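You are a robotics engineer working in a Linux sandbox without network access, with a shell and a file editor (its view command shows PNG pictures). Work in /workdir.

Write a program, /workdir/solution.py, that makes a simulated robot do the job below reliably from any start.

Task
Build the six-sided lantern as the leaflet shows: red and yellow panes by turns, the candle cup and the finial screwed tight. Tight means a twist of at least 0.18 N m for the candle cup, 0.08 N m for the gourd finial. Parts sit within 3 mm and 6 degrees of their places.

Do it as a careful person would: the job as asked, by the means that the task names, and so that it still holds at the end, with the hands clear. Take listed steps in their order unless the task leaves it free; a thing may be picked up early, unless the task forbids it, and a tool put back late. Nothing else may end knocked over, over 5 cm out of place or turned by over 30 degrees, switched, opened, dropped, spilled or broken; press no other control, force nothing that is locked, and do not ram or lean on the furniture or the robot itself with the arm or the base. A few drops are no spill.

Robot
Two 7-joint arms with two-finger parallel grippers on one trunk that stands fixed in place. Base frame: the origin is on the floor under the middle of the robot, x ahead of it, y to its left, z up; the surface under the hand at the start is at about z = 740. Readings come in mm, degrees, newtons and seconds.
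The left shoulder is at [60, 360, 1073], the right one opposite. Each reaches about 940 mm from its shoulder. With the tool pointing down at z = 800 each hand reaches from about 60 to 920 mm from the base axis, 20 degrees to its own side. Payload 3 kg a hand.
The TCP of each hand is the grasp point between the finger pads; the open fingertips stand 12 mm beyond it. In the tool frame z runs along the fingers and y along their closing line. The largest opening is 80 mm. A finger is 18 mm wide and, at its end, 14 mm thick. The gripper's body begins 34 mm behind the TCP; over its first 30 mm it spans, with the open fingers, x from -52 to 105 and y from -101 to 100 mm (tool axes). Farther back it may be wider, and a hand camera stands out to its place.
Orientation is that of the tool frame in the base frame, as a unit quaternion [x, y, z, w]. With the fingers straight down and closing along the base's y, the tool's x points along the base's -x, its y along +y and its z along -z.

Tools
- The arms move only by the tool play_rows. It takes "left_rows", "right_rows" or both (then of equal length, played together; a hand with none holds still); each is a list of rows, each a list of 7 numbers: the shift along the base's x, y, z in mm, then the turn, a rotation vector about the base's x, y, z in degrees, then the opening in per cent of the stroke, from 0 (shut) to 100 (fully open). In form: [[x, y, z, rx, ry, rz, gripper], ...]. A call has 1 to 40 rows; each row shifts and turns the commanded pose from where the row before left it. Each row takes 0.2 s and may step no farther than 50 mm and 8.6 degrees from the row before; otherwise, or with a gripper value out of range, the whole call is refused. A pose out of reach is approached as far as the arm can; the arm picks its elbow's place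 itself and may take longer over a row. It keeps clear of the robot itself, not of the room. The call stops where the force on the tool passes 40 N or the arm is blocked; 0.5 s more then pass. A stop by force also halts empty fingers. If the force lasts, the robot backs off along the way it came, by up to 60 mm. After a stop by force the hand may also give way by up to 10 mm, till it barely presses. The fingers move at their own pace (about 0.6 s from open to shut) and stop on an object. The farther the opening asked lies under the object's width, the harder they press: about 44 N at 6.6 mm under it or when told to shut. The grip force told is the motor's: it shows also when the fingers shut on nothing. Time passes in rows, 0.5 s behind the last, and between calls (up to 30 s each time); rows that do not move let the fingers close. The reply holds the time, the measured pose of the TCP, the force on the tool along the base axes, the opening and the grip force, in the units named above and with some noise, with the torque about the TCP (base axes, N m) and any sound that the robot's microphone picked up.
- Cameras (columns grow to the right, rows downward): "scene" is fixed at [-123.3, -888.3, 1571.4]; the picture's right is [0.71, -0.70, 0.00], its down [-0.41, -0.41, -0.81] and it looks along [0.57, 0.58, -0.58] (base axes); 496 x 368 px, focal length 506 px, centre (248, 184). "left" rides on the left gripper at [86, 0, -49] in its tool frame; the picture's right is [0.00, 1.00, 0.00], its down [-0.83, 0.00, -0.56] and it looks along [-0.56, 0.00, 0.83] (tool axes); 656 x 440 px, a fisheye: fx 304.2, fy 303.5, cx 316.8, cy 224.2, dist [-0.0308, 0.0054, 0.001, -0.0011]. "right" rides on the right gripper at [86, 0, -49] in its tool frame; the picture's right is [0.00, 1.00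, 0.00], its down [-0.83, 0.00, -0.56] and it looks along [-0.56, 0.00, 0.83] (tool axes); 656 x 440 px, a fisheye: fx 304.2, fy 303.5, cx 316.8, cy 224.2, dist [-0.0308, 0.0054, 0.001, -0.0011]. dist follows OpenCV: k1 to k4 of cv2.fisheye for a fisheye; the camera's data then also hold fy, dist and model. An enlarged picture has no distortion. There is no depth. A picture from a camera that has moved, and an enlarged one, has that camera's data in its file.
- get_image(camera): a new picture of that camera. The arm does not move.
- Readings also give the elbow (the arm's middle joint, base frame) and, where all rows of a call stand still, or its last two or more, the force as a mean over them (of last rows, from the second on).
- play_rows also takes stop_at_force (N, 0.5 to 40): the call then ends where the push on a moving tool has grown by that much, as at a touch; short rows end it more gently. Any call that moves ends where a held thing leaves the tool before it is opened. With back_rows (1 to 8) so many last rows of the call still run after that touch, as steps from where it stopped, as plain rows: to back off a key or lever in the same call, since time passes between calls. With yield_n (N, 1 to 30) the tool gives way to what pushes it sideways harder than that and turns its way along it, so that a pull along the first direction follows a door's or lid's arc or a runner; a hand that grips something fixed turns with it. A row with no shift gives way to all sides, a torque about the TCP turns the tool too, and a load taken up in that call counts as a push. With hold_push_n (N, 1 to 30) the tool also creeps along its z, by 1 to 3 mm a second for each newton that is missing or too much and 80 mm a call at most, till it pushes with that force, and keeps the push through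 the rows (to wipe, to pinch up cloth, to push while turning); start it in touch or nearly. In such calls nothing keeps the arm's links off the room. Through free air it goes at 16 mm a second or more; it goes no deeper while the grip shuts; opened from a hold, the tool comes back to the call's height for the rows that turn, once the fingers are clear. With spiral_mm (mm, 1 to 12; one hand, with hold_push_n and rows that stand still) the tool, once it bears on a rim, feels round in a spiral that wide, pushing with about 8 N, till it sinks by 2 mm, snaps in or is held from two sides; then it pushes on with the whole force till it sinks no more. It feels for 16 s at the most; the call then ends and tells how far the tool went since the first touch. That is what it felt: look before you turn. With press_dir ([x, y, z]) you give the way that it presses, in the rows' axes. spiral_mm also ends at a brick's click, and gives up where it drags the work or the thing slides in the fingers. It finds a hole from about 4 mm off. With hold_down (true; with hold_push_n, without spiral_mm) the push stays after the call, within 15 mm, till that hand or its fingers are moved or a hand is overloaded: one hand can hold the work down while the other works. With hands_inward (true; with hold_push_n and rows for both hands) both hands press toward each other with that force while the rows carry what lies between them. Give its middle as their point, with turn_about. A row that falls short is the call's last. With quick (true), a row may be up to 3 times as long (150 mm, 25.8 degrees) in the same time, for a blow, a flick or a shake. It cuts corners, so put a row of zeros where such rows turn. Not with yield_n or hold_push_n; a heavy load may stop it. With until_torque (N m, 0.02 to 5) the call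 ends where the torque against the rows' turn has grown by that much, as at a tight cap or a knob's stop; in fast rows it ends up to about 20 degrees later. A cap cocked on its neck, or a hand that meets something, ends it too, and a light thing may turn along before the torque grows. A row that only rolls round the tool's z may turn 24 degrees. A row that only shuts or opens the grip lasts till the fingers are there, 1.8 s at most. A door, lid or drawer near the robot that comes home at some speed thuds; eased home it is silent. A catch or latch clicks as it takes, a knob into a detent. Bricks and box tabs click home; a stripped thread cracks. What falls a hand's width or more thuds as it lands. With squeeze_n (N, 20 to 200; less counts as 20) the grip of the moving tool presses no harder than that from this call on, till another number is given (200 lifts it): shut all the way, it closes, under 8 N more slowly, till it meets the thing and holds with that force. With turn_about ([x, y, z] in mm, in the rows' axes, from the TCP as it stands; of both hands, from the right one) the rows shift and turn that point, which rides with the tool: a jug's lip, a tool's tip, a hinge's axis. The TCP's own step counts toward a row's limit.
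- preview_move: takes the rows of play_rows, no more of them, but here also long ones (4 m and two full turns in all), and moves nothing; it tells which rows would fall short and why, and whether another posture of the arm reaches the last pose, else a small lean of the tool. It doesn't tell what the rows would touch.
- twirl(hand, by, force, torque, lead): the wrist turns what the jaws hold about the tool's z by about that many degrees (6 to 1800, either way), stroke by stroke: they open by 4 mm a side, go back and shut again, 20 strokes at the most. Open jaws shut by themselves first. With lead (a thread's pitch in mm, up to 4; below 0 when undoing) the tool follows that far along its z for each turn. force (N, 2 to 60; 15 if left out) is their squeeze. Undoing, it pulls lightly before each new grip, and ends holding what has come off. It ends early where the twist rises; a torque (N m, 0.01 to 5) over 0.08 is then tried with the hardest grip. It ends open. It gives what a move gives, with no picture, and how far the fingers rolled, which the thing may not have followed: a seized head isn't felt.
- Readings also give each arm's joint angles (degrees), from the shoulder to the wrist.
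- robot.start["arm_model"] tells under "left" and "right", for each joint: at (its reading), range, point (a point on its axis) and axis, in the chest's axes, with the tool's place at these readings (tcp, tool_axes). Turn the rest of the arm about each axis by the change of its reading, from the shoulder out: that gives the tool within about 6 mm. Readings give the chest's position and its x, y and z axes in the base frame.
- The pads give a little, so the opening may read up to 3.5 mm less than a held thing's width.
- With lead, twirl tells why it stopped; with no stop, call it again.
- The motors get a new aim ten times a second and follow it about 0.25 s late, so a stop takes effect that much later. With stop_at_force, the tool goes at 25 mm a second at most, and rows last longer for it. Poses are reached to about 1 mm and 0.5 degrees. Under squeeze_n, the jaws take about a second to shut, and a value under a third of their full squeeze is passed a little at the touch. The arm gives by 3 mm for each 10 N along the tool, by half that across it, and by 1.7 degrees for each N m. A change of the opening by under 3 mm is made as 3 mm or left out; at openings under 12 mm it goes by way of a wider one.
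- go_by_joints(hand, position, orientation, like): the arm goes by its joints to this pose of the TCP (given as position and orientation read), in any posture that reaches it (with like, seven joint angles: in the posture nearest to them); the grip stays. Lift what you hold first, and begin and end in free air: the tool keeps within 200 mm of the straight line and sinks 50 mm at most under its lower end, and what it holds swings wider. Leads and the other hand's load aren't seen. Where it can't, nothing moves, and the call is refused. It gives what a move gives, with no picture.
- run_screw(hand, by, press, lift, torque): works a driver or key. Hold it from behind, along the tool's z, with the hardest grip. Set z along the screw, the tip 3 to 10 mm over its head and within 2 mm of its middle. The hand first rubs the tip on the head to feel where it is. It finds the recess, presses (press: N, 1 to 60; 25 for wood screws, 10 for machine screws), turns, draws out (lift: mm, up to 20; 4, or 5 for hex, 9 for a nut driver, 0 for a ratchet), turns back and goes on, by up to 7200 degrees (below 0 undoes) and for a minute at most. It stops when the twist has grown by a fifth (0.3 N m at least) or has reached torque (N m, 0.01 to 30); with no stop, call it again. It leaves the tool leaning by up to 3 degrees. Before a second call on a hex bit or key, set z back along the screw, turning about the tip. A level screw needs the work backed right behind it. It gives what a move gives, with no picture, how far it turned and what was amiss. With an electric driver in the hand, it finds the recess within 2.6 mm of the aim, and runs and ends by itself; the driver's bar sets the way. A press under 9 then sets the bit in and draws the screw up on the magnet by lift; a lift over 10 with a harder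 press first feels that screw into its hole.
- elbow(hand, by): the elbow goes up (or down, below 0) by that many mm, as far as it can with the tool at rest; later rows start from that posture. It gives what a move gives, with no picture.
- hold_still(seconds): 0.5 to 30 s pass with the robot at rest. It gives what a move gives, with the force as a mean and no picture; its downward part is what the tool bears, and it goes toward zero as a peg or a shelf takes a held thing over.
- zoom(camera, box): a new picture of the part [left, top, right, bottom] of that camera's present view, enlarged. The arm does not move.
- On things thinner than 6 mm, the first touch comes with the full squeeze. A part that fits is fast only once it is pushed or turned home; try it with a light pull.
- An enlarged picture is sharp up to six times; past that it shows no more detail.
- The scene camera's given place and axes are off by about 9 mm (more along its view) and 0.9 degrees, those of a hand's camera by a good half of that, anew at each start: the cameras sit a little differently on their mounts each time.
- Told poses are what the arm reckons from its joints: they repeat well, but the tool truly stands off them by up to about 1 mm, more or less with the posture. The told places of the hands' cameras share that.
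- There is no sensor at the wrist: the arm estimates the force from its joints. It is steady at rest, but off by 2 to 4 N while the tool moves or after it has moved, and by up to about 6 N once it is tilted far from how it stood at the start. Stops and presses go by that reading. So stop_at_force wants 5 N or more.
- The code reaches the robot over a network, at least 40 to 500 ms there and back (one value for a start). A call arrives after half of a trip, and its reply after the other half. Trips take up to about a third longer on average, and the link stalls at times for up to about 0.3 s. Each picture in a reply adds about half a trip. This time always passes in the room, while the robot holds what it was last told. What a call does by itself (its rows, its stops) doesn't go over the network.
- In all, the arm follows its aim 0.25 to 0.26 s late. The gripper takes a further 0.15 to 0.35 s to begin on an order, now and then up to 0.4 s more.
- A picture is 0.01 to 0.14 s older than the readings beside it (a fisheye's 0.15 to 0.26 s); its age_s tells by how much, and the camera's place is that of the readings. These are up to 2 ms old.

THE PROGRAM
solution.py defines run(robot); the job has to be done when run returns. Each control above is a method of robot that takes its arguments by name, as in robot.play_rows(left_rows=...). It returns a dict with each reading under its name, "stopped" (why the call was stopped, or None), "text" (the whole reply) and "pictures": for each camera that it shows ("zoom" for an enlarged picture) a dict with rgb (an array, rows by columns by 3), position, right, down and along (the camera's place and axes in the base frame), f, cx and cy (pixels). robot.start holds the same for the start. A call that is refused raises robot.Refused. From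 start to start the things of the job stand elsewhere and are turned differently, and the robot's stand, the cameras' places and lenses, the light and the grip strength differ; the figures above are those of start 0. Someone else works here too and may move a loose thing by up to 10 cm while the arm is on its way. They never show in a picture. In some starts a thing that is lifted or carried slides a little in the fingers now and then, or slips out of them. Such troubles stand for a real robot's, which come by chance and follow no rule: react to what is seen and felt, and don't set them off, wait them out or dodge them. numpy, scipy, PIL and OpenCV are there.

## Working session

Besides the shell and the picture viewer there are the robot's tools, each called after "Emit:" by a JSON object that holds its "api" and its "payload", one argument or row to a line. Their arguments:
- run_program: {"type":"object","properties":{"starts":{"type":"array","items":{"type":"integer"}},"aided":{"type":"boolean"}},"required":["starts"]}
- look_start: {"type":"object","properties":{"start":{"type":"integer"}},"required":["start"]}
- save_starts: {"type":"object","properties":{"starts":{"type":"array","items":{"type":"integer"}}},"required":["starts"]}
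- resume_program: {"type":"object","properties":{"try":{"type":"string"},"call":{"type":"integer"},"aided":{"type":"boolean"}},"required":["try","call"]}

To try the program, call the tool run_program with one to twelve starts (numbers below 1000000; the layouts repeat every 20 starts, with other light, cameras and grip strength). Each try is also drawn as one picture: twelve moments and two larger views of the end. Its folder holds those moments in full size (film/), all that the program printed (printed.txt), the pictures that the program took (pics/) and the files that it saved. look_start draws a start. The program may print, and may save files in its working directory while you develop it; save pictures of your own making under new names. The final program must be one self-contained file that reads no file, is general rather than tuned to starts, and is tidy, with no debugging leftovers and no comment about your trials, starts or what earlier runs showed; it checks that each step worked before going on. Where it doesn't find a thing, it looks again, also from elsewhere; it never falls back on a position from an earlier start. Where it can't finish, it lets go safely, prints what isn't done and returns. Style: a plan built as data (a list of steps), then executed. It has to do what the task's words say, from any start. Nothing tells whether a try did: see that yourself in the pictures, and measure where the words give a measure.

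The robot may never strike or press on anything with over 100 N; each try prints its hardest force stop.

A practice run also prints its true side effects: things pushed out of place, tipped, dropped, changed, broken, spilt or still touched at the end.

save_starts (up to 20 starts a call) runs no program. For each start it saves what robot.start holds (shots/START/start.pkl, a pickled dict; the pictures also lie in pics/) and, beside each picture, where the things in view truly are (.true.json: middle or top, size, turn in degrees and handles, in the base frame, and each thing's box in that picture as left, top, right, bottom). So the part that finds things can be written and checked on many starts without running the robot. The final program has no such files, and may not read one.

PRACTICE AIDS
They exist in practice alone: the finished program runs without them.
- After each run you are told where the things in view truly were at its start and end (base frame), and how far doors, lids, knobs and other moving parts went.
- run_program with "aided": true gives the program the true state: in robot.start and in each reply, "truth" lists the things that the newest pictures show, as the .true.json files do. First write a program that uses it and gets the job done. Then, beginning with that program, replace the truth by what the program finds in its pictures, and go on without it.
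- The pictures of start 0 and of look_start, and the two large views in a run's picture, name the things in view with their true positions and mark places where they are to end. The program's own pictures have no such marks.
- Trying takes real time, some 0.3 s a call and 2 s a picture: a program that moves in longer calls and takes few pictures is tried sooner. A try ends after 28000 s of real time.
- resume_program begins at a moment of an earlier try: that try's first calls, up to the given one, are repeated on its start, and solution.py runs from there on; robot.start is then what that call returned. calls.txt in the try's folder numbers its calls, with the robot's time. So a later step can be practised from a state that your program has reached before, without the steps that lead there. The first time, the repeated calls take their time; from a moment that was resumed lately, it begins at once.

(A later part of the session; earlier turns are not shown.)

```bash
cd /workdir && cat src/e_search.py src/f_arm.py
```

```text
# ------------------------------------------------------------------ finding things

def share_from_above(views, tints, height):
    """For each cell, the share of the views that show one of the tints there."""
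    shown, seen = from_above(views, [view.tinted(*tints) for view in views], height)
    return shown.sum(0) / np.maximum(seen.sum(0), 1)


def peaks(score, spacing, count):
    """The best cells of a map that lie at least this far apart."""
    cells = np.argwhere((score == ndimage.maximum_filter(score, int(2 * spacing / CELL) + 1)) & (score > 0))
    return [tuple(cell) for cell in cells[np.argsort(-score[tuple(cells.T)])[:count]]]


def match_blocks(terms, yaws, spacing, count):
    """The best poses on the table, with their scores, for a sum of map means over rectangles that turn with it."""
    reach = np.hypot(*np.abs([block for _, block, _ in terms]).reshape(-1, 2, 2).max((0, 2)))
    line = np.arange(-int(reach / CELL), int(reach / CELL) + 1) * CELL
    offsets = np.dstack(np.meshgrid(line, line, indexing="ij"))
    scores = []
    for yaw in yaws:
        x, y = np.moveaxis(offsets @ turn(z=yaw)[:2, :2], 2, 0)
        score = 0
        for layer, (x0, x1, y0, y1), weight in terms:
            kernel = ((x >= x0) & (x <= x1) & (y >= y0) & (y <= y1)).astype(np.float32)
            score += weight * cv2.filter2D(layer.astype(np.float32), -1, kernel / kernel.sum(),
                                           borderType=cv2.BORDER_CONSTANT)
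        scores.append(score)
    best, which = np.max(scores, 0), np.argmax(scores, 0)
    return [(best[cell], shift(*GRID[cell]) @ turn(z=yaws[which[cell]])) for cell in peaks(best, spacing, count)]


def find_leaflets(views, world):
    """The leaflets' poses, by the long straight foot of their printed sides, which face the robot."""
    bare = bare_felt(views) & world.table
    paper = share_from_above(views, ("cream", "grey"), 0) * (world.table & ~bare)
    terms = [(paper, (-205, 205, -94, -30), 1.0), (bare, (-205, 205, -94, -80), -2.0),
             (bare, (-205, 205, -115, -99), 0.7), (bare, (-235, -215, -94, -30), 0.25),
             (bare, (215, 235, -94, -30), 0.25)]
    return [pose for score, pose in match_blocks(terms, np.arange(-126, -53, 3.0), 300, 2) if score > 0.95]


def find_holder(views, world):
    """Fits the holder by its footprint and its edges: at first with those of its panes, later near where it was."""
    holder, bare = world.the(HOLDER), bare_felt(views) & world.table
    wood = share_from_above(views, ("beech", "red", "rosewood"), 15) * (world.table & ~bare)
    terms = [(wood, (-100, 100, -48, 48), 1.0), (bare, (-100, 100, -48, 48), -3.0),
             (bare, (-100, 100, -68, -53), 0.3), (bare, (-100, 100, 53, 68), 0.3),
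             (bare, (-118, -105, -48, 48), 0.2), (bare, (105, 118, -48, 48), 0.2)]
    poses = [pose @ turn(z=side) for _, pose in match_blocks(terms, np.arange(-180, 0, 5.0), 100, 3) for side in (0, 180)]
    if holder.last_pose is None:
        shape = HOLDER.shape + joined(RED.shape.moved(slot @ leaning(6)) for slot in HOLDER_SLOTS)
    else:
        shape = world.assembly(holder)
        poses = [pose for pose in poses + [holder.last_pose] if norm(difference(pose, holder.last_pose)) < 160]
    fits = [fit_pose(shape, views, pose, (6, 6, 0, 0, 0, 2.5), count=200) for pose in poses]
    return max(fits, key=lambda fit: fit.support, default=Fit(np.zeros(6), 0.0, 0))


def redness(pane, views, world):
    """From 1, where all that shows of a pane's window is red, to -1, where it is yellow."""
    window = apply(pane.pose @ leaning(6), [(x, 0, z) for x in np.linspace(-16, 16, 7) for z in np.linspace(30, 106, 14)])
    others = joined(thing.kind.shape.moved(thing.pose @ leaning(6 * thing.stowed)) for thing in world.standing(pane))
    votes = []
    for view in views:
        to_camera, pixels = inverse(view.camera), view.pixels(window)
        shows = view.inside(pixels) & ~hidden(apply(to_camera, window), (others + view.hand()).moved(to_camera))
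        colour = view.tinted("red").astype(np.float32) - view.tinted("brass")
        votes += list(sample(colour, pixels[None])[0, shows])
    return float(np.sum(votes) / (np.abs(votes).sum() + 3))


def disguises(kind):
    """The tints that a kind can show besides its own, in its trim or under glare."""
    extra = {"rosewood": ("cream", "red"), "beech": ("cream", "brass"), "brass": ("cream",)}
    return (*extra.get(kind.tints[0], ()), *(("rosewood", "cream") if kind in PANES else ()))


def evidence(view, kind, world, others=0.0):
    """1 where the picture has the kind's colour and no known thing accounts for that, -1 on the felt.

    Other colours that nothing accounts for count as much as asked; all counts less beyond the felt's rim.
    """
    likely, strange = view.tinted(*kind.tints).astype(np.float32), view.open_pixels & ~view.tinted("felt")
    for thing in world.standing():
        known = view.silhouette(thing.hull, 3)
        likely[known & view.tinted(*thing.kind.tints)] = 0
        likely[known & view.tinted(*disguises(thing.kind))] *= 0.6
        strange &= ~known
    on_table = view.silhouette(GRID[world.table & ~ndimage.binary_erosion(world.table)])
    worth = np.where(on_table, np.maximum(likely, others * strange), likely * (0.9 if "brass" in kind.tints else 0.2))
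    return (worth - view.tinted("felt")).astype(np.float32)


def likely_spots(kind, views, world, heights, count):
    """The points, best first, at which the views agree on a patch of the kind's colour and size."""
    images = [evidence(view, kind, world) for view in views]
    votes = []
    for height in heights:
        shown, seen = from_above(views, images, height)
        votes.append((shown.sum(0) + shown.min(0).clip(None, 0)) / np.maximum(seen.sum(0), 2))
    size = min(kind.radius, kind.bounds[1, 0] * 1.3) / CELL
    votes = ndimage.gaussian_filter(np.clip(votes, 0, None), (0, size * 0.45, size * 0.45))
    score = votes.max(0) - ndimage.gaussian_filter(votes.max(0), size * 1.5)
    score *= ndimage.binary_dilation(world.table, iterations=8) * (score > 0.06)
    return [GRID[cell] + UP * heights[votes[:, cell[0], cell[1]].argmax()] for cell in peaks(score, size * CELL, count)]


def around(point, radius):
    """Points on a ball."""
    return point + radius * unit(np.array(list(itertools.product((-1, -0.4, 0.4, 1), repeat=3))))


class Silhouettes:
    """What several views show of a kind around a point, to rate poses by: its outline, and a pane's window too."""

    def __init__(self, kind, point, views, world):
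        ball, self.layers = around(point, kind.radius * 1.15 + 8), []
        for view, (points, others) in itertools.product(views, [(kind.hull, 0.5)] + [(WINDOW, 0.0)] * (kind in PANES)):
            image = np.minimum(evidence(view, kind, world, others), view.silhouette(ball))[::2, ::2].copy()
            self.layers.append((view, points, image, image.clip(0).sum()))

    def overlap(self, pose):
        """How well the kind at a pose matches them, up to 1."""
        total = 0.0
        for view, points, image, mass in self.layers:
            corners = np.clip(view.pixels(apply(pose, points)) / 2, -3000, 3000).astype(np.int32)
            mask = cv2.fillConvexPoly(np.zeros(image.shape, np.uint8), cv2.convexHull(corners), 1)
            area = cv2.countNonZero(mask)
            total += 2 * cv2.mean(image, mask)[0] * area / max(area + mass, 1)
        return total / len(self.layers)


def resting(kind, pose):
    """The pose raised or lowered until the thing touches the table."""
    return shift(z=TABLE - apply(pose, kind.hull)[:, 2].min()) @ pose


def misalignment(kind, pose, other):
    """The angle between two poses, leaving out turns that make no difference to the kind."""
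    between = inverse(pose) @ other
    spin = wrap(bearing((aligning(between[:3, 2], UP) @ between)[:3, 0]), kind.symmetry) if kind.symmetry else 0
    return float(np.hypot(tilt(between), spin))


def distinct(kind, scored, count):
    """The first scored poses that are turned clearly otherwise than those before them."""
    kept = []
    for score, pose in scored:
        if len(kept) < count and all(misalignment(kind, pose, other) > 14 for _, other in kept):
            kept.append((score, pose))
    return kept


def refit(thing, pose, views, world, doubt, anyhow=False):
    """Fits a thing's edges from a pose on; unless it may be anyhow, it keeps its height and how it rests."""
    kind = thing.kind
    middle = shift(*kind.middle)
    level = abs(pose[2, 1 if kind in PANES else 2]) > 0.99999
    rock = 2 * doubt if anyhow else 0.0 if level else 2.0
    spin = min(2 * doubt, 250 * doubt / kind.radius, 15) if kind.symmetry or rock else 0.0
    near = [other.body.shape.moved(other.pose).plain() for other in world.standing(thing, *world.riders(thing))
            if norm(other.middle - apply(pose, kind.middle)) < other.kind.radius + kind.radius + 90]
    fit = fit_pose(world.assembly(thing).moved(inverse(middle)), views, pose @ middle,
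                   (doubt, doubt, doubt if anyhow else 0.4, rock, rock, spin), joined(near) if near else None,
                   searches=2 if doubt < 5 else 3)
    fit.pose = fit.pose @ inverse(middle)
    return fit


def recognise(thing, point, views, world, anyhow=False):
    """Fits a missing thing near a point: standing or lying on the table or, from two views, perched anyhow."""
    kind = thing.kind
    shown = Silhouettes(kind, point, views, world)
    ray = unit(point - origin(views[0].camera))
    freedom = np.ones(6) if anyhow else np.array([1, 1, 0, 0, 0, 1])
    rests = [0] if kind in (BASE, ROOF) else [90] if kind in PANES else [0, 180] if kind is PAN else [0, 90, 90, 90, 180]

    def seed():
        lean, spin = RANDOM.uniform(0, [180, 360]) if anyhow else (RANDOM.choice(rests), 0)
        pose = turn(z=RANDOM.uniform(0, 360)) @ turn(x=lean) @ turn(z=spin) @ shift(*-kind.middle)
        height = point[2] if anyhow else apply(resting(kind, pose), kind.middle)[2]
        return shift(*(point + ray * (height - point[2]) / ray[2])) @ pose

    def jittered(pose, scale):
        step = RANDOM.standard_normal(6) * scale * np.repeat([2 + kind.radius / 10, 12], 3) * freedom
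        pose = nudged(pose @ shift(*kind.middle), step) @ shift(*-kind.middle)
        pose = max(pose, resting(kind, pose), key=lambda frame: frame[2, 3])
        return shown.overlap(pose), pose

    def score(pair):
        return pair[0]

    trials = sorted((jittered(seed(), 1.0) for _ in range(1200 if anyhow else 150)), key=score, reverse=True)
    climbers = distinct(kind, trials, 10 if anyhow else 5)
    for scale in np.geomspace(1.0, 0.15, 90 if anyhow else 30):
        climbers = [max(pair, jittered(pair[1], scale), key=score) for pair in climbers]
    fits = [refit(thing, pose, views, world, 3.0 if anyhow else 2.0, anyhow)
            for overlap, pose in climbers if overlap > max(map(score, climbers)) - 0.15]
    if kind in PANES:
        best = max(fits, key=lambda fit: fit.support).pose
        fits += [refit(thing, best @ shift(z=length) @ turn(y=180), views, world, 3.0, anyhow)
                 for length in (PANE_HEIGHT, PANE_HEIGHT + TONGUE)]
    for fit in fits:
        fit.support *= np.clip(shown.overlap(fit.pose) / 0.7, 0, 1.3) * (0.93 if anyhow else 1)
    return max(fits, key=lambda fit: fit.support)


# ------------------------------------------------------------------ arms

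STILL = np.zeros(6)


class Arm:
    """One arm with its gripper and its camera."""

    def __init__(self, robot, side, readings, world):
        self.robot, self.side, self.readings, self.world = robot, side, readings, world
        self.sign = 1 if side == "left" else -1
        self.shoulder = np.array(robot.start["chest position"]) + [60, 360 * self.sign, 0]
        self.mount, self.calibrated = LENS.copy(), False
        self.fisheye = View(robot.start["pictures"][side], self.pose, self.mount)
        self.felt = self.fisheye.felt_chroma()
        self.asked = self.opening

    def read(self, name):
        return self.readings[f"{self.side}_{name}"]

    @property
    def pose(self):
        frame = shift(*self.read("position"))
        frame[:3, :3] = Rotation.from_quat(self.read("orientation")).as_matrix()
        return frame

    @property
    def opening(self):
        return self.read("grip_width")

    @property
    def held(self):
        return next((thing for thing in self.world.things if thing.host is self), None)

    def load(self):
        """The shapes of what the hand carries, in the tool frame."""
        return [thing.kind.shape.moved(inverse(self.pose) @ thing.pose) for thing in self.world.riders(self)]

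    def bulk(self):
        """The hand and its load as boxes in the tool frame."""
        load = [[shape.corners.min(0), shape.corners.max(0)] for shape in self.load()]
        return np.array([*hand_boxes(self.opening), *load])

    def call(self, control, **arguments):
        try:
            reply = getattr(self.robot, control)(**arguments)
        except self.robot.Refused as refusal:
            raise Trouble(f"{control} was refused: {refusal}") from None
        self.readings.update({key: value for key, value in reply.items() if key.startswith(HANDS)})
        return reply

    # Reach

    def twist(self, tool):
        """The tool's yaw, counted so that the wrist can pass from any such value to any other."""
        middle = self.middle_yaw(origin(tool))
        return middle + wrap(tool_yaw(aligning(tool[:3, 2], -UP) @ tool) - middle)

    def middle_yaw(self, point):
        """The yaw at which the wrist is in the middle of its range."""
        return bearing(point - self.shoulder) - 45 * self.sign

    def slack(self, tool):
        """How far, roughly, a pose lies within the arm's reach and the wrist's range."""
        outward = unit((origin(tool) - self.shoulder) * [1, 1, 0])
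        flange = origin(tool) - 207 * tool[:3, 2]
        wrist = flange - 88 * unit(outward - tool[:3, 2] * (outward @ tool[:3, 2]))
        stretch = norm(wrist - self.shoulder)
        return min(715 - stretch, stretch - 230, 2 * (148 - abs(self.twist(tool) - self.middle_yaw(origin(tool)))))

    def between(self, start, goal, step, spin):
        """Poses on the straight way to the goal, the goal included."""
        yaws = [self.twist(tool) for tool in (start, goal)]
        leans = [difference(np.eye(4), inverse(tool_pose(origin(tool), yaw)) @ tool)[3:]
                 for tool, yaw in zip((start, goal), yaws)]
        way, swing = origin(goal) - origin(start), abs(yaws[1] - yaws[0]) + norm(leans[1] - leans[0])
        count = int(np.ceil(max(norm(way) / step, swing / spin, 1e-6)))
        return [tool_pose(origin(start) + way * share, yaws[0] + (yaws[1] - yaws[0]) * share)
                @ turn(*(leans[0] + (leans[1] - leans[0]) * share)) for share in np.arange(1, count + 1) / count]

    def steps(self, stations, step, spin):
        """The steps of the commanded pose through these stations, with a short rest at each."""
        poses = [self.pose]
        for station in stations:
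            if norm(difference(poses[-1], station)) > 0.05:
                poses += self.between(poses[-1], station, step, spin) + [station]
        return [difference(a, b) for a, b in zip(poses, poses[1:])]

    def rows(self, steps):
        opening = float(np.clip(self.asked / 0.8, 0, 100))
        return {f"{self.side}_rows": [[*map(float, np.round(step, 3)), opening] for step in steps]}

    def reaches(self, *stations):
        """Whether the arm can pass through these poses from where it is."""
        steps = [step for step in self.steps(stations, 300, 60) if norm(step) > 0.01]
        try:
            return "every row is in reach" in self.call("preview_move", **self.rows(steps or [STILL]))["text"]
        except Trouble:
            return False

    # Moving

    def play(self, steps, **options):
        """Plays steps of the commanded pose; returns why they were stopped, if they were."""
        for first in range(0, len(steps), 40):
            stopped = self.call("play_rows", **self.rows(steps[first:first + 40]), **options)["stopped"]
            self.mind_load(stopped)
            if stopped:
                return stopped
        return None

    def mind_load(self, stopped=None):
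        """Notes if the load has left the fingers."""
        thing = self.held
        if thing and (self.opening < 1.5 or "left the tool" in (stopped or "")):
            thing.forget()
            raise Trouble(f"the {thing.kind.name} slipped out of the fingers")

    def go(self, *stations, step=32.0, **options):
        """Moves through free air, makes up for what a push has left in the commanded pose, and checks the arrival."""
        for way in (stations, stations[-1:]):
            stopped = self.play(self.steps(way, step, 8.0) + [STILL], **options)
            miss = difference(self.pose, stations[-1])
            if stopped:
                break
            if norm(miss[:3]) < 3 and norm(miss[3:]) < 2.5:
                return
        raise Trouble(f"the {self.side} hand did not arrive: {stopped or 'out of reach'}")

    def feel(self, goal, force, step=2.5):
        """Moves slowly towards a pose; returns whether something stopped the hand."""
        return self.play(self.steps([goal], step, 3.0), stop_at_force=force) is not None

    def route(self, goal):
        """The stations of the way up, across and down that passes lowest over what is in the way."""
        points, boxes = self.world.obstacles(), self.bulk()
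        for level in max(self.pose[2, 3], goal[2, 3]) + np.arange(0, 400, 12.0):
            up, over = (placed(tool, [*tool[:2, 3], level]) for tool in (self.pose, goal))
            if all(headroom(tool, boxes) > 10 and clearance(points, tool, boxes) > 11
                   for tool in [over, up] + self.between(up, over, 12, 6)):
                return [up, over, goal]
        raise Trouble("there is no free way")

    def travel(self, goal):
        self.go(*self.route(goal))

    def rise(self, height, **options):
        self.go(shift(z=height) @ self.pose, step=12, **options)

    def steer(self, goal, point=(0, 0, 0), tolerance=0.35):
        """Corrects the pose until a point of the tool frame stands right under or over its goal."""
        for _ in range(7):
            miss = difference(self.pose @ shift(*point), goal @ shift(*point))
            turned = norm(miss[3:]) > 0.7
            if norm(miss[:2]) < tolerance and abs(miss[2]) < 0.8 and not turned:
                return
            self.play(self.steps([goal if turned else shift(*miss[:3]) @ self.pose], 10, 4))

    def roll(self, angle, speed, **options):
        """Turns the tool about the vertical at no more than that many degrees a row."""
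        count = max(int(np.ceil(abs(angle) / speed)), 1)
        return self.play([np.r_[0, 0, 0, 0, 0, angle / count]] * count, **options)

    def mean_torque(self, **options):
        """The torque reading, averaged over small clockwise steps because it scatters anew after each move."""
        readings = []
        for _ in range(10):
            self.roll(-1.6, 0.8, **options)
            readings.append(self.read("torque")[2])
        return float(np.mean(readings[2:]))

    def ease_off(self):
        """Takes back a downward push, which would drive the hand on once the fingers open."""
        for _ in range(3):
            push = min(self.read("wrist_force")[2], 15)
            if push > 3.5:
                self.play([np.r_[0, 0, 0.35 * push, 0, 0, 0]])

    def fingers(self, opening, **options):
        self.asked = opening
        self.play([STILL] * 2, **options)

    def park(self):
        self.travel(tool_pose((380, 520 * self.sign, 1120), 0))

    # Looking

    def look_at(self, point, distance, yaw, pitch=0.0):
        """Turns the camera on a point, as nearly from this side and distance as reach and room allow."""
        points, boxes = self.world.obstacles(), self.bulk()
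        choices = itertools.product((0, 40, 90, 150), range(-160, 181, 20), {pitch, 0, -18})
        for extra, swing, lean in sorted(choices, key=lambda c: c[0] / 2 + abs(c[1]) + 2 * abs(c[2] - pitch)):
            tool = viewpoint(point, distance + extra, yaw + swing, lean)
            if (self.slack(tool) > 12 and headroom(tool, boxes) > 75
                    and all(clearance(points, shift(z=z) @ tool, boxes) > 22 for z in (0, 60))):
                return self.travel(tool)
        raise Trouble("there is no place to look from")

    def view(self, picture, with_load=True):
        """The view of a picture; its own axes tell the tool's turn more finely than the readings do."""
        axes = Rotation.from_matrix(np.c_[picture["right"], picture["down"], picture["along"]] @ LENS[:3, :3].T)
        tool = self.pose
        tool[:3, :3] = axes.as_matrix()
        return View(picture, tool, self.mount, finger_shapes(self.opening) + self.load() * with_load, self.felt)

    def wide_view(self):
        view = self.view(self.call("get_image", camera=self.side)["pictures"][self.side])
        self.felt = view.felt = view.felt_chroma()
        return view

    def close_view(self, points, margin=10.0, with_load=True):
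        """An enlarged view that holds these points."""
        pixels = self.fisheye.project(apply(inverse(self.pose @ self.mount), points))
        low = np.clip(pixels.min(0) - margin, (40, 0), self.fisheye.size - 100)
        high = np.clip(pixels.max(0) + margin, low + 50, self.fisheye.size - (40, 0))
        reply = self.call("zoom", camera=self.side, box=[int(edge) for edge in (*low, *high)])
        self.mind_load()
        return self.view(reply["pictures"]["zoom"], with_load)


def viewpoint(point, distance, yaw, pitch=0.0):
    """The tool pose whose camera looks straight at the point from that far."""
    return shift(*point) @ placed(tool_pose((0, 0, 0), yaw, pitch) @ LENS, 0) @ shift(z=-distance) @ inverse(LENS)
```

```bash
cd /workdir && cat src/g_lookout.py src/i_plan.py
```

```text
# ------------------------------------------------------------------ looking

SURVEY = [(720, -400), (700, -60), (450, 140), (450, -170), (450, -480)]


class Lookout:
    """Keeps the picture of the world true with the camera of the arm in use."""

    def __init__(self, robot):
        readings = dict(robot.start)
        self.world = World()
        self.arms = [Arm(robot, side, readings, self.world) for side in ("right", "left")]

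    def use(self, arm):
        """Changes to an arm, with the other one out of its way."""
        if arm is not self.arm:
            self.arm.park()
            self.arm = arm
        if not arm.calibrated:
            self.calibrate()
        return arm

    def overview(self, offset=0.0):
        """Wide views of the whole table."""
        views = []
        for x, y in SURVEY:
            tool = tool_pose((x - offset, y + offset, 1090), 0, 15)
            while self.arm.slack(tool) < 10:
                tool = shift(*unit((self.arm.shoulder - origin(tool)) * [1, 1, 0]) * 20) @ tool
            self.arm.travel(tool)
            views.append(self.arm.wide_view())
        return views

    def survey(self):
        """Finds everything on the table: the large things first, and the small ones with the calibrated camera."""
        world, arm = self.world, self.arm
        self.arms[1].park()
        views = self.overview(RANDOM.uniform(0, 40) if world.table.any() else 0.0)
        self.find_large_things(views)
        self.calibrate()
        for view in views:
            view.camera = view.tool @ arm.mount
        self.find_large_things(views)
        arm.wide_view()
        panes = sorted(world.all(*PANES), key=lambda pane: redness(pane, views, world))
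        for pane, kind in zip(panes, [YELLOW] * 3 + [RED] * 3):
            pane.kind = kind
        for thing in world.all(PAN, CUP, FINIAL, CANDLE):
            if thing.pose is None and not self.seek(thing, views, thorough=False):
                self.search(thing)
        world.map_clutter(views)

    def find_large_things(self, views):
        world = self.world
        world.things = [Thing(kind) for kind in (BASE, ROOF, HOLDER, PAN, CUP, FINIAL, CANDLE)]
        world.things += [Thing(RED, slot, world.the(HOLDER)) for slot in HOLDER_SLOTS]
        world.map_table(views)
        world.things += [Thing(LEAFLET, pose) for pose in find_leaflets(views, world)]
        if not self.seek(world.the(HOLDER), views):
            raise Trouble("the holder is not in sight")
        things, fits = world.all(BASE, ROOF), []
        for spot in likely_spots(BASE, views, world, (20,), 3):
            nearest = sorted(views, key=lambda view: norm(view.pixels(spot) - view.centre))[:2]
            fits.append([recognise(thing, spot, nearest, world) for thing in things])
        pairs = [(first[0], second[1]) for first, second in itertools.permutations(fits, 2)]
        pair = max(pairs, key=lambda pair: pair[0].support + pair[1].support, default=None)
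        if pair is None or min(fit.support for fit in pair) < 0.2:
            raise Trouble("the base or the roof is not in sight")
        for thing, fit in zip(things, pair):
            thing.put(fit.pose)

    def calibrate(self):
        """Finds how the camera sits on the hand by looking at the base from three sides."""
        arm, base = self.arm, self.world.the(BASE)
        for _ in range(2):
            pose, views = self.located(base).pose, []
            for twist, pitch in ((120, 0), (30, 22), (-60, 0)):
                arm.look_at(base.middle, 210, arm.middle_yaw(base.middle) + twist * arm.sign, pitch)
                views.append(arm.close_view(base.hull, 22))
                if pitch:
                    arm.wide_view()

            def place(state):
                return [inverse(view.camera @ nudged(np.eye(4), state[6:])) @ nudged(pose, state[:6]) for view in views]

            fits = [fit_state(self.world.assembly(base), views, place, [5, 5, 0, 0, 0, 2, 4, 4, 6, 0.7, 0.7, 0.7],
                              searches=4) for _ in range(3)]
            fit = max(fits, key=lambda fit: fit.support)
            if fit.support > 0.5:
                arm.mount, arm.calibrated = arm.mount @ nudged(np.eye(4), fit.state[6:]), True
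                return base.put(nudged(pose, fit.state[:6]))
            base.forget()
        raise Trouble(f"the {arm.side} camera could not be calibrated")

    def seek(self, thing, views, thorough=True):
        """Tries the spots where wide views suggest a missing thing; returns whether it was found."""
        world, kind = self.world, thing.kind
        if kind is HOLDER:
            fit = find_holder(views, world)
            return fit.support > 0.4 and self.found(thing, fit.pose)
        heights = (20,) if kind in (BASE, ROOF) else (4, 14, 28, 44) + (65, 90, 120, 150) * thorough
        for spot in likely_spots(kind, views, world, heights, 3 if thorough else 5):
            self.examine(spot, [other for other in world.things if other.pose is None and other.host is None
                                and other.kind.tints == kind.tints], thorough)
            if thing.pose is not None:
                return True
        return False

    def examine(self, spot, missing, thorough):
        """Looks closely at a spot, from two sides if thorough, and notes which of the missing things is there."""
        arm, views = self.arm, []
        radius = max(thing.kind.radius for thing in missing)
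        yaw = np.clip(arm.twist(arm.pose), *(arm.middle_yaw(spot) + np.array([-100, 100])))
        for side in (0, -90 * np.sign(yaw - arm.middle_yaw(spot)))[:1 + thorough]:
            arm.look_at(spot, 200 + radius / 2, yaw + side, 8)
            views.append(arm.close_view(around(spot, radius * 1.15 + 12)))
        fits = [(recognise(thing, spot, views, self.world), thing) for thing in missing]
        if thorough and max(fit.support for fit, _ in fits) < 0.8:
            fits += [(recognise(thing, spot, views, self.world, True), thing) for thing in missing if thing.kind is not BASE]
        fit, thing = max(fits, key=lambda pair: pair[0].support)
        if fit.support > (0.35 if thorough else 0.55):
            self.found(thing, fit.pose)

    @staticmethod
    def found(thing, pose):
        """Notes a thing's pose; of those that look alike it takes the one nearest to how the thing last stood."""
        if thing.kind is BASE and thing.last_pose is not None:
            pose = min((pose @ turn(z=spin) for spin in range(0, 360, 60)),
                       key=lambda frame: norm(difference(frame, thing.last_pose)[3:]))
        thing.put(pose)
        return True

    def fell_into_seat(self, thing):
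        """Looks whether a lost part stands in its seat or in the holder, if it was last over one of them."""
        for seat in filter(None, [thing.goal, *self.world.holder_seats(thing)]):
            host = self.world.the(seat.host)
            if host.pose is not None and norm((origin(host.pose @ seat.frame) - origin(thing.last_pose))[:2]) < 25:
                thing.put(host.pose @ shift(z=seat.thread) @ seat.frame, host, seat)
                with contextlib.suppress(Trouble):
                    self.confirm(thing, seat.thread, proof=0.55)
                return thing.pose is not None
        return False

    def search(self, thing):
        """Looks for a thing around the place where it last was, and then all over the table."""
        arm = self.arm
        thing.forget()
        if thing.last_pose is not None:
            if self.fell_into_seat(thing):
                return
            point, views = np.r_[apply(thing.last_pose, thing.kind.middle)[:2], TABLE + 20], []
            yaws = arm.middle_yaw(point) + np.array([-110, 0, 110])
            for yaw in sorted(yaws, reverse=bool(arm.twist(arm.pose) > yaws[1])):
                arm.look_at(point, 300, yaw, 5)
                views.append(arm.wide_view())
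            if self.seek(thing, views):
                return
        if not self.seek(thing, self.overview(RANDOM.uniform(0, 40))):
            raise Trouble(f"the {thing.kind.name} is nowhere to be seen")

    def located(self, thing):
        """The thing, after a search for it, or for what it sits on, if its place is not known."""
        if thing.pose is None:
            self.search(thing.root)
        return thing

    def track(self, thing, views):
        """Corrects a thing's place if the views show it near there; returns whether they do."""
        level = resting(thing.kind, thing.pose)
        pose = level if norm(level - thing.pose) < 2 else thing.pose
        for doubt in (2.0, 7.0, 12.0):
            fit = refit(thing, pose, views, self.world, doubt)
            if fit.support > 0.45:
                thing.correct(fit.pose)
                return True
        return False

    def check(self, thing):
        """Looks from here whether a thing is still at its place; if not, it is searched for."""
        if not self.track(thing, [self.arm.close_view(thing.hull, 22)]):
            self.search(thing.root)

    def measure_grip(self):
        """Finds how the held part sits in the fingers, where it may have slid or swung; returns whether it could."""
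        arm, part = self.arm, self.arm.held
        view, shape = arm.close_view(part.hull, 30, with_load=False), part.kind.shape.moved(part.local)
        options = dict(axes=view.tool, balanced=part.kind in PANES)
        near = fit_pose(shape, [view], view.tool, (1.2, 0.4, 1.2, 0.7, 1.5, 0.7), **options)
        far = [fit_pose(shape, [view], shift(z=-slide) @ view.tool, (4, 0.5, 5, 1, spin, 1), searches=3, **options)
               for slide, spin in ((0, 4), (0, 8), (0, 14), (10, 8), (20, 8))]
        fit = max([near] + far, key=lambda other: other.support + 0.05 * (other is near))
        if fit.support > 0.35:
            part.local = inverse(view.tool) @ fit.pose @ part.local
        return fit.support > 0.35

    def confirm(self, part, raised=0.0, proof=0.4):
        """Makes sure that a part stands at its seat, or as far over it as a loose thread leaves it.

        If the first view leaves a doubt, a second one from another side is added.
        """
        arm, host, seat, views = self.arm, part.host, part.seat, []
        yaw = arm.twist(arm.pose)
        if part.kind in PANES:
            yaw += np.sign(wrap(bearing(host.middle - part.middle) - yaw)) * 50
        for side in (0, 90 if yaw < arm.middle_yaw(part.middle) else -90):
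            arm.look_at(part.middle, 150 + part.kind.radius / 2 + abs(side) / 2, yaw + side)
            views.append(arm.close_view(np.vstack([part.hull, host.hull]), 15))
            self.track(host, views)
            goal = shift(z=raised) @ host.pose @ seat.frame
            fit = refit(part, goal, views, self.world, 1.0, anyhow=True)
            if side and fit.support < 0.6:
                fit = max(fit, refit(part, goal, views, self.world, 6.0, anyhow=True), key=lambda other: other.support)
            miss = origin(fit.pose) - origin(goal)
            if (fit.support > proof and fit.marks > 50 and norm(miss[:2]) < 4 and abs(miss[2]) < 3
                    and misalignment(part.kind, fit.pose, goal) < 5 + PLAY * (part.stowed or part.kind is ROOF)):
                return
        part.put(fit.pose)
        if fit.support < 0.6 or fit.marks < 100:
            part.forget()
        raise Trouble(f"the {part.kind.name} is not at its seat")

    def measure_seated(self, part):
        """The exact pose of a part on its host, from two opposite sides so that the camera's errors cancel."""
        arm, host, views = self.arm, part.host, []
        points = np.vstack([part.hull, host.hull])
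        yaws = arm.middle_yaw(host.middle) + np.array([-90, 90])
        for yaw in sorted(yaws, key=lambda yaw: abs(yaw - arm.twist(arm.pose))):
            arm.look_at((part.middle + host.middle) / 2, 260, yaw)
            views.append(arm.close_view(points, 15))
        if not self.track(host, views):
            host.forget()
            raise Trouble(f"the {host.kind.name} has been moved")
        fits = [refit(part, part.pose, views, self.world, doubt, anyhow=True) for doubt in (1.0, 3.0, 3.0)]
        fit = max(fits, key=lambda fit: fit.support)
        if fit.support < 0.4:
            raise Trouble(f"the {part.kind.name} is not seen on the {host.kind.name}")
        return fit.pose


# ------------------------------------------------------------------ the plan

PAN_SEAT = Seat(PAN, BASE, shift(z=DECK), depth=14)
CUP_SEAT = Seat(CUP, BASE, shift(z=DECK + 2), depth=12, thread=5.8, pitch=1.5, twist=0.18)
CANDLE_SEAT = Seat(CANDLE, BASE, shift(z=DECK + 20), depth=16)
PANE_SEATS = [Seat(PANES[slot % 2], BASE, turn(z=60 * slot) @ shift(0, SLOT_RADIUS, DECK - TONGUE), TONGUE, aside=30)
              for slot in range(6)]
ROOF_SEAT = Seat(ROOF, BASE, shift(z=128), depth=9, aside=150)
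FINIAL_SEAT = Seat(FINIAL, ROOF, shift(z=52), depth=12, thread=6, pitch=1.0, twist=0.08)

PLAN = [
    ("find the parts", Builder.survey),
    ("lay the drip pan over the stud", Builder.mount, PAN_SEAT),
    ("set the candle cup on the stud", Builder.mount, CUP_SEAT),
    ("screw the candle cup tight", Builder.screw, CUP_SEAT),
    ("bring the base within reach of the panes", Builder.bring_near),
    ("stand the candle in the cup", Builder.mount, CANDLE_SEAT),
    *[(f"stand red pane {count} in its slot", Builder.mount, seat) for count, seat in enumerate(PANE_SEATS[0::2], 1)],
    *[(f"stand yellow pane {count} in its slot", Builder.mount, seat) for count, seat in enumerate(PANE_SEATS[1::2], 1)],
    ("set the roof on the panes", Builder.mount, ROOF_SEAT),
    ("set the finial on the roof", Builder.mount, FINIAL_SEAT),
    ("screw the finial tight", Builder.screw, FINIAL_SEAT),
    ("square the roof", Builder.square, ROOF_SEAT),
    ("take the hands away", Builder.withdraw),
]
ATTEMPTS = 12


def carry_out(builder, name, action, *arguments):
    """Does one step, again after each trouble of whatever sort; returns whether it is done."""
    for attempt in range(ATTEMPTS):
        try:
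            if attempt:
                builder.recover(anew=attempt % 2 == 0)
            action(builder, *arguments)
            return True
        except Exception as trouble:
            print(f"{name}: {trouble}")
    return False


def run(robot):
    builder = Builder(robot)
    for index, step in enumerate(PLAN):
        if not carry_out(builder, *step):
            carry_out(builder, *PLAN[-1])
            print("Not done: " + "; ".join(name for name, *_ in PLAN[index:-1]))
            return
    print("The lantern is built.")
```

```bash
cd /workdir && cat src/h_builder.py
```

```text
# ------------------------------------------------------------------ building

# Where a pane's tongue feels for its slot, along and across the camera's line of sight.
PROBES = [(0, 0), (0.9, 0), (2.2, 0), (-1.5, 0), (0, 1.4), (0, -1.4), (4, 0), (-3.5, 0)]


@dataclass
class Grasp:
    """A way for an arm to take a part: the tool in the part's frame, and the pose that the fingers give the part."""
    arm: Arm
    frame: np.ndarray
    pose: np.ndarray
    width: float
    opening: float
    merit: float

    @property
    def tool(self):
        return self.pose @ self.frame


def holds(kind, pose):
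    """All the tool poses, in a part's frame, that take it from above, each with its width and its awkwardness."""
    if kind in PANES:
        closings = [(spin, kind.width, kind.grip) for spin in (0, 180)]
        closings += [(spin, 50.0, height) for spin in (90, 270) for height in (kind.flank, 85, 60, 30)]
    else:
        level = bearing(pose[2, :3]) if tilt(pose) > 3 else 0.0
        closings = [(level + spin, kind.width, kind.grip) for spin in range(0, 360, 15)]
    for (spin, width, height), skew in itertools.product(closings, range(-180, 180, 15)):
        frame = tool_pose((0, 0, kind.flank if skew and height == kind.grip else height), spin, skew)
        tool = pose @ frame
        if tool[2, 2] < -0.65 and (abs(tool[2, 1]) < 0.3 or kind in PANES):
            yield frame, width, abs(skew) / 3 + 30 * abs(tool[2, 1]) + (kind.grip - height) / 4


def hover(tool, top):
    """The pose on the way to a grasp from which the part is looked at once more."""
    back = tool @ shift(z=-20)
    return shift(z=max(top + 32, TABLE + 95, back[2, 3]) - back[2, 3]) @ back


class Builder(Lookout):
    """Takes the parts, seats them and screws them tight."""

    # Planning

    def grasps(self, part):
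        """The grasps for which there is reach and room, best first.

        For a pane in the holder the fingers open wide enough for any lean, and they best set it upright.
        """
        others, own = self.world.obstacles(part), apply(part.pose, part.kind.dots)
        others = others[np.linalg.norm(others - part.middle, axis=1) < 400]
        found = []
        for lean in (0, -3, 3, -6, 6) if part.stowed else (0,):
            pose = part.pose @ leaning(lean)
            spares = [3.7 * (PLAY + abs(lean)) + spare for spare in (14, 7)] if part.stowed else [24, 10]
            for frame, width, awkward in holds(part.kind, pose):
                if part.stowed and (awkward > 12 or width > part.kind.width):
                    continue
                for spare, lift in itertools.product(spares, (0, 3, 6, 9)):
                    opening, tool = min(width + spare, 79.5), pose @ frame
                    boxes = hand_boxes(opening)
                    tool = shift(z=max(lift, 0.7 - headroom(tool, boxes[:6]))) @ tool
                    way = [tool, tool @ shift(z=-20), shift(z=40) @ tool @ shift(z=-20)]
                    room = min(clearance(others, station, boxes) for station in way)
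                    if headroom(tool, boxes[6:]) > 2 and room > 2 and clearance(own, tool, boxes) > 2.5:
                        merit = min(room, 14) - awkward - abs(lean) - 5 * (spare < spares[0]) - lift * part.stowed
                        found += [Grasp(arm, inverse(pose) @ tool, pose, width, opening,
                                        merit + min(arm.slack(tool), 60) / 6 + 6 * (arm is self.arm))
                                  for arm in self.arms if arm.slack(tool) > 0]
                        break
        return sorted(found, key=lambda grasp: -grasp.merit)

    def seatings(self, arm, part, frame, width, seat):
        """The poses in the host's frame, best first, that an arm can give a part held in this way."""
        if seat.host is BASE and part.kind in PANES and width > 10:
            return []
        host, boxes = self.world.the(seat.host), hand_boxes(width + 8)
        points = self.world.obstacles(part)
        points = points[np.linalg.norm(points - apply(host.pose, origin(seat.frame)), axis=1) < 400]
        rated = []
        for spin in np.arange(0, 360, seat.kind.symmetry or 15):
            local = shift(z=seat.thread) @ seat.frame @ turn(z=spin)
            tool = host.pose @ local @ frame
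            slack = min(arm.slack(tool), arm.slack(shift(z=40) @ tool))
            if slack > 0 and tool[2, 2] < -0.45 and headroom(tool, boxes) > 3:
                room = min(clearance(points, shift(z=z) @ tool, boxes) for z in (0, 25, 60))
                turning = abs(arm.twist(tool) - arm.twist(arm.pose)) if part.host is arm else 0
                if room > 0.5:
                    rated.append((min(room, 14) + min(slack, 60) / 5 - turning / 40, local))
        return [local for _, local in sorted(rated, key=lambda pair: -pair[0])]

    def plan_grasp(self, part, seat):
        """A grasp that leads to the seat or else to the holder, failing that any grasp; its arm is put to use."""
        grasps = self.grasps(part)
        stopovers = [] if part.stowed else self.world.holder_seats(part)
        top = part.hull[:, 2].max()
        for seats in ([seat], stopovers):
            for grasp, goal in itertools.product(grasps, seats):
                for local in self.seatings(grasp.arm, part, grasp.frame, grasp.width, goal)[:1]:
                    tool, above = self.world.the(goal.host).pose @ local @ grasp.frame, hover(grasp.tool, top)
                    if self.use(grasp.arm).reaches(above, grasp.tool, above, shift(z=40) @ tool, tool):
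                        return grasp
        for grasp in grasps:
            if self.use(grasp.arm).reaches(hover(grasp.tool, top), grasp.tool):
                return grasp
        raise Trouble(f"there is no way to take the {part.kind.name}")

    # Taking and leaving

    def take(self, part, seat):
        """Looks at a part once more from over it, grips it and lifts it, unless it turns up at its seat."""
        part.goal = seat
        for _ in range(5):
            if self.located(part).seat is seat:
                return
            grasp = self.plan_grasp(part, seat)
            arm, before = self.arm, part.pose
            arm.fingers(grasp.opening)
            arm.travel(hover(grasp.tool, part.hull[:, 2].max()))
            above = arm.pose
            self.check(part.host or part)
            if norm(difference(above, arm.pose)) < 3 and norm(difference(before, part.pose)) < 7:
                break
        else:
            raise Trouble(f"the {part.kind.name} does not stay in its place")
        tool = part.pose @ inverse(before) @ grasp.tool
        try:
            self.grip(tool, grasp.width)
        except Trouble:
            part.forget()
            raise
        part.put(arm.pose @ inverse(grasp.frame), arm)
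        way = part.pose[:3, 2] if tilt(part.pose) < 12 else UP
        arm.go(shift(*way * 22) @ arm.pose, step=8, stop_at_force=25)

    def grip(self, tool, width):
        """Feels down to a pose and shuts the fingers on something of that width."""
        arm = self.arm
        if arm.feel(tool @ shift(z=-20), 10, 5) or arm.feel(tool @ shift(z=-3), 8, 4):
            raise Trouble("the fingers met something on their way down")
        arm.steer(tool @ shift(z=-3), tolerance=0.6)
        if arm.feel(shift(*(origin(tool) - origin(arm.pose))) @ arm.pose, 7, 1.5):
            arm.play([np.r_[0, 0, 1.5, 0, 0, 0], STILL])
        self.shut(width)

    def shut(self, width):
        self.arm.fingers(0, squeeze_n=40)
        if not width - 4.5 < self.arm.opening < width + 3:
            raise Trouble(f"the fingers shut to {self.arm.opening:.0f} mm instead of {width:.0f} mm")

    def let_go(self, pose, host=None, seat=None):
        """Opens the fingers, notes where that leaves the part, and draws the hand back."""
        arm = self.arm
        arm.held.put(pose, host, seat)
        arm.ease_off()
        arm.fingers(arm.opening + 10)
        arm.go(arm.pose @ shift(z=-12), shift(z=18) @ arm.pose @ shift(z=-12), step=12)

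    def insert(self, seat):
        """Brings the held part to a seat and feels it home; returns False if this grip cannot do that."""
        arm, part, host = self.arm, self.arm.held, self.world.the(seat.host)
        for attempt, probe in enumerate(PROBES if part.kind in PANES else PROBES[:1] * 4):
            local = self.line_up(seat)
            if local is None:
                break
            tip, entry = origin(part.local), seat.depth - seat.thread
            aside = turn(z=arm.twist(arm.pose))[:2, :2] @ probe

            def over(height):
                return shift(*aside, height) @ host.pose @ local @ inverse(part.local)

            def height():
                return (inverse(host.pose) @ part.pose)[2, 3] - local[2, 3]

            arm.go(over(entry + 13), over(entry + 5), step=12)
            arm.steer(over(entry + 3.5), tip, tolerance=0.7)
            arm.steer(over(entry + 2), tip)
            touched = arm.feel(shift(z=-height() - 10) @ arm.pose, 7, 2)
            if touched and height() > entry - 2.5 and attempt and part.kind not in PANES:
                arm.play([STILL] * 3, hold_push_n=8, spiral_mm=3, press_dir=[0, 0, -1])
            if touched and 1.5 < height() < entry - 2.5 and not seat.thread:
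                arm.feel(shift(z=-height() - 13) @ arm.pose, 20, 1.5)
            if touched and -4.5 < height() < 2.2:
                self.let_go(host.pose @ local, host, seat)
                return True
            arm.rise(max(entry + 13 - height(), 3))
        return False

    def plan_approach(self, seat):
        """The held part's goal in the host's frame and the way to where it waits; two Nones if out of reach."""
        arm, part, host = self.arm, self.arm.held, self.world.the(seat.host)
        points, boxes = self.world.obstacles(), arm.bulk()
        for local in self.seatings(arm, part, inverse(part.local), arm.opening, seat)[:6]:
            home = host.pose @ local @ inverse(part.local)
            tool = shift(z=seat.depth - seat.thread + 13) @ home
            ways = [(host.pose @ seat.frame)[:3, 1]] if part.kind in PANES else [tool[:3, 1], -tool[:3, 1]]
            waits = [shift(*way * seat.aside * share + UP * lift) @ tool
                     for lift in (0, 30, 60, 120) for share in (1, 0.5) for way in ways]
            waits = [wait for wait in waits if arm.slack(wait) > 5 and clearance(points, wait, boxes) > 11]
            for stations in map(arm.route, waits[:2] + [tool]):
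                if arm.reaches(*stations, tool, home):
                    return local, stations
        return None, None

    def line_up(self, seat):
        """Carries the held part near its seat and measures both; returns its goal in the host's frame, or None."""
        arm, part, host = self.arm, self.arm.held, self.world.the(seat.host)
        for _ in range(4):
            self.located(host)
            local, stations = self.plan_approach(seat)
            if local is None:
                break
            before = host.pose @ local @ inverse(part.local)
            arm.go(*stations)
            measured = self.measure_grip()
            self.check(host)
            after = host.pose @ local @ inverse(part.local)
            if measured and norm(difference(stations[-1], arm.pose)) < 6 and norm(difference(before, after)) < 8:
                return local
        return None

    def set_down(self):
        """Leaves the held part where it can be taken anew: a pane in the holder, else on free felt."""
        if not any(self.insert(seat) for seat in self.world.holder_seats(self.arm.held)):
            self.lay_down()

    def lay_down(self):
        arm, part = self.arm, self.arm.held
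        tool = self.plan_resting(part)
        arm.travel(shift(z=18) @ tool)
        arm.feel(shift(z=-4) @ tool, 6)
        self.let_go(part.pose)
        part.forget()

    def plan_resting(self, part):
        """A tool pose that lays the held part on free felt, upright if it can right itself from there."""
        arm, kind, boxes, points = self.arm, part.kind, hand_boxes(self.arm.opening + 10), self.world.obstacles()
        level = aligning(arm.pose[:3, 2], -UP) @ arm.pose
        ways = []
        for pitch in range(-46, 47, 4):
            tool = tool_pose((0, 0, 0), 0, pitch)
            tool = resting(kind, tool @ part.local) @ inverse(part.local)
            lean, fall = tilt(tool @ part.local), max(0.5 - headroom(tool, boxes[:6]), 0)
            if headroom(shift(z=fall) @ tool, boxes[6:]) > 2:
                ways.append((lean if lean <= kind.lean else 110 + abs(lean - 90), shift(z=fall) @ tool))
        tool = min(ways, key=lambda pair: pair[0])[1]

        def merit(pair):
            spot, room = pair
            reach = [min(other.slack(tool_pose(spot, other.middle_yaw(spot))), 80) for other in self.arms]
            return min(room, 130) + sum(reach) / 3 - norm(spot - part.middle) / 10

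        for spot, _ in sorted(self.world.free_spots(kind.radius), key=merit, reverse=True)[:40]:
            for twist in (0, 45, -45, 90, -90):
                goal = shift(*spot[:2]) @ turn(z=arm.middle_yaw(spot) + twist) @ tool
                goal = shift(*(spot - apply(goal @ part.local, kind.middle))[:2]) @ goal
                if (arm.slack(goal) > 20 and min(clearance(points, shift(z=z) @ goal, boxes) for z in (0, 40)) > 10
                        and arm.reaches(shift(z=60) @ goal, goal)):
                    return goal
        raise Trouble(f"there is no room to set the {kind.name} down")

    def next_part(self, kind):
        """The loose part of a kind to take next: one that has strayed from the holder, else the nearest to the base."""
        base = self.located(self.world.the(BASE))
        return min((part for part in self.world.all(kind) if part.seat is None or part.stowed),
                   key=lambda part: -1 if part.host is None else norm(self.located(part).middle - base.middle))

    # The steps of the plan

    def mount(self, seat):
        """Puts a part at its seat, by way of the table or the holder where it has to be taken otherwise."""
        for _ in range(4):
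            if not self.world.seated(seat) and not self.arm.held:
                self.take(self.next_part(seat.kind), seat)
            if self.world.seated(seat) or self.insert(seat):
                return self.confirm(self.located(self.world.seated(seat)), seat.thread)
            self.set_down()
        raise Trouble(f"the {seat.kind.name} cannot be brought to its seat")

    def sweep(self, arm, part):
        """The widest range of yaws through which an arm can turn a seated part, as its first and last yaw."""
        points, boxes = self.world.obstacles(part), hand_boxes(part.kind.width + 10)
        point = apply(part.host.pose @ part.seat.frame, (0, 0, part.kind.grip + 1))
        yaws = arm.middle_yaw(point) + np.arange(-110, 121, 10)
        free = [arm.slack(tool_pose(point, yaw)) > 0 and clearance(points, tool_pose(point, yaw), boxes[6:]) > 6
                for yaw in yaws]
        runs = [[yaw for yaw, _ in run] for good, run in itertools.groupby(zip(yaws, free), lambda pair: pair[1]) if good]
        run = max(runs, key=len, default=[0])
        return run[-1], run[0]

    def screw(self, seat):
        """Turns a part down its thread stroke by stroke, pressing on it so that the lantern stays put.

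        It is tight when the mean torque with the fingers shut exceeds that with them open by enough.
        """
        if self.world.seated(seat) is None:
            self.mount(seat)
        part = self.located(self.world.seated(seat))
        self.use(max(self.arms, key=lambda arm: np.subtract(*self.sweep(arm, part)) + 60 * (arm is self.arm)))
        arm, width = self.arm, part.kind.width
        first, last = self.sweep(arm, part)
        if first - last < 40:
            raise Trouble(f"there is no room to turn the {part.kind.name}")

        def grip_pose():
            return tool_pose(apply(part.pose, (0, 0, part.kind.grip + 2.5)), first)

        arm.fingers(width + 12)
        arm.travel(shift(z=40) @ grip_pose() @ turn(z=-16))
        idle = arm.mean_torque()
        self.check(part.host)
        self.grip(grip_pose(), width)
        left = part.local[2, 3] - seat.frame[2, 3]
        while left > -2.5 * seat.pitch:
            stopped = arm.roll(last - first, 8 if left > 1.3 * seat.pitch else 5, hold_push_n=12, until_torque=0.3)
            twist = arm.mean_torque(hold_push_n=12) - idle if stopped or left < -0.5 * seat.pitch else 0.0
            left -= max(first - arm.twist(arm.pose), 20) / 360 * seat.pitch
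            part.local = shift(z=max(left, 0)) @ seat.frame
            arm.ease_off()
            arm.fingers(width + 9)
            if twist > seat.twist + 0.06:
                arm.rise(35)
                part.local = seat.frame
                return self.confirm(part)
            if arm.roll(first - arm.twist(arm.pose), 15):
                raise Trouble(f"the hand met something around the {part.kind.name}")
            arm.steer(grip_pose(), tolerance=0.6)
            self.shut(width)
        raise Trouble(f"the {part.kind.name} does not get tight")

    def square(self, seat):
        """Sets the roof right by its knob, as far as the tightening has turned or shifted it on the panes."""
        roof = self.located(self.world.the(seat.kind))
        for offset, angle in ((1.5, 2), (1.5, 2), (2, 3), (2, 3), (2.5, 4.5)):
            pose = self.measure_seated(roof)
            miss = difference(pose, roof.pose)
            if norm(miss[:2]) < offset and abs(miss[5]) < angle:
                return
            arm = self.arm
            tool = tool_pose(apply(pose, (0, 0, 59)), np.mean(self.sweep(arm, self.world.the(FINIAL))))
            arm.fingers(ROOF.width + 16)
            arm.travel(shift(z=45) @ tool)
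            self.grip(tool, ROOF.width)
            arm.play([np.r_[0, 0, 1.5, 0, 0, 0]])
            arm.play([np.r_[miss[:2], 0, 0, 0, miss[5]] / 4] * 4)
            arm.feel(shift(z=-3) @ arm.pose, 6, 1.5)
            arm.ease_off()
            arm.fingers(ROOF.width + 10)
            arm.rise(45)
        raise Trouble("the roof does not sit square on the panes")

    def slot_slack(self, pose):
        """How well the arm that is best at the holder reaches all the slots of a base at this pose."""
        panes = [apply(pane.pose, (0, 0, RED.grip)) for pane in self.world.all(*PANES)]
        slots = [apply(pose @ turn(z=spin), (0, SLOT_RADIUS + 25, 150)) for spin in range(0, 360, 60)]
        return max(min(arm.slack(tool_pose(point, arm.middle_yaw(point))) + 30 * (index >= 6)
                       for index, point in enumerate(slots + panes)) for arm in self.arms)

    def bring_near(self):
        """Lifts the base by its cup to where one arm reaches both it and the panes, unless it stands so already."""
        world, base, cup = self.world, self.world.the(BASE), self.world.the(CUP)
        if self.arm.held:
            self.set_down()
        if self.slot_slack(self.located(base).pose) > 5:
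            return
        arm, start = self.arm, origin(base.pose)

        def merit(pair):
            spot, room = pair
            own = arm.slack(tool_pose(spot + 200 * UP, arm.middle_yaw(spot)))
            return min(self.slot_slack(shift(*spot)), own, 40) * 3 + min(room, 125) - norm(spot - start) / 10

        spots = world.free_spots(76, base, *world.riders(base))
        if not spots:
            raise Trouble("there is no better place for the base")
        spot = max(spots, key=merit)[0]
        yaw = np.mean(self.sweep(arm, cup))
        arm.fingers(CUP.width + 16)
        arm.travel(tool_pose(apply(cup.pose, (0, 0, CUP.grip + 40)), yaw))
        self.check(base)
        self.grip(tool_pose(apply(cup.pose, (0, 0, CUP.grip)), yaw), CUP.width)
        base.put(base.pose, arm)
        goal = shift(*(spot - origin(base.pose))) @ arm.pose
        arm.travel(shift(z=14) @ goal)
        arm.feel(shift(z=-5) @ goal, 9)
        self.let_go(shift(*origin(base.pose)[:2], TABLE) @ turn(z=bearing(base.pose[:3, 0])))
        self.check(base)

    def recover(self, anew):
        """Gets the hand clear after a trouble; to begin anew, it sets down what it holds."""
        arm = self.arm
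        if not arm.held:
            arm.ease_off()
            arm.fingers(min(arm.opening + 10, 79.5))
        arm.feel(shift(z=max(TABLE + 110 - arm.pose[2, 3], 25)) @ arm.pose, 20, 5)
        if arm.held and anew:
            self.set_down()

    def withdraw(self):
        """Leaves the hands empty and away from the work."""
        if self.arm.held:
            self.lay_down()
        self.arm.park()
```

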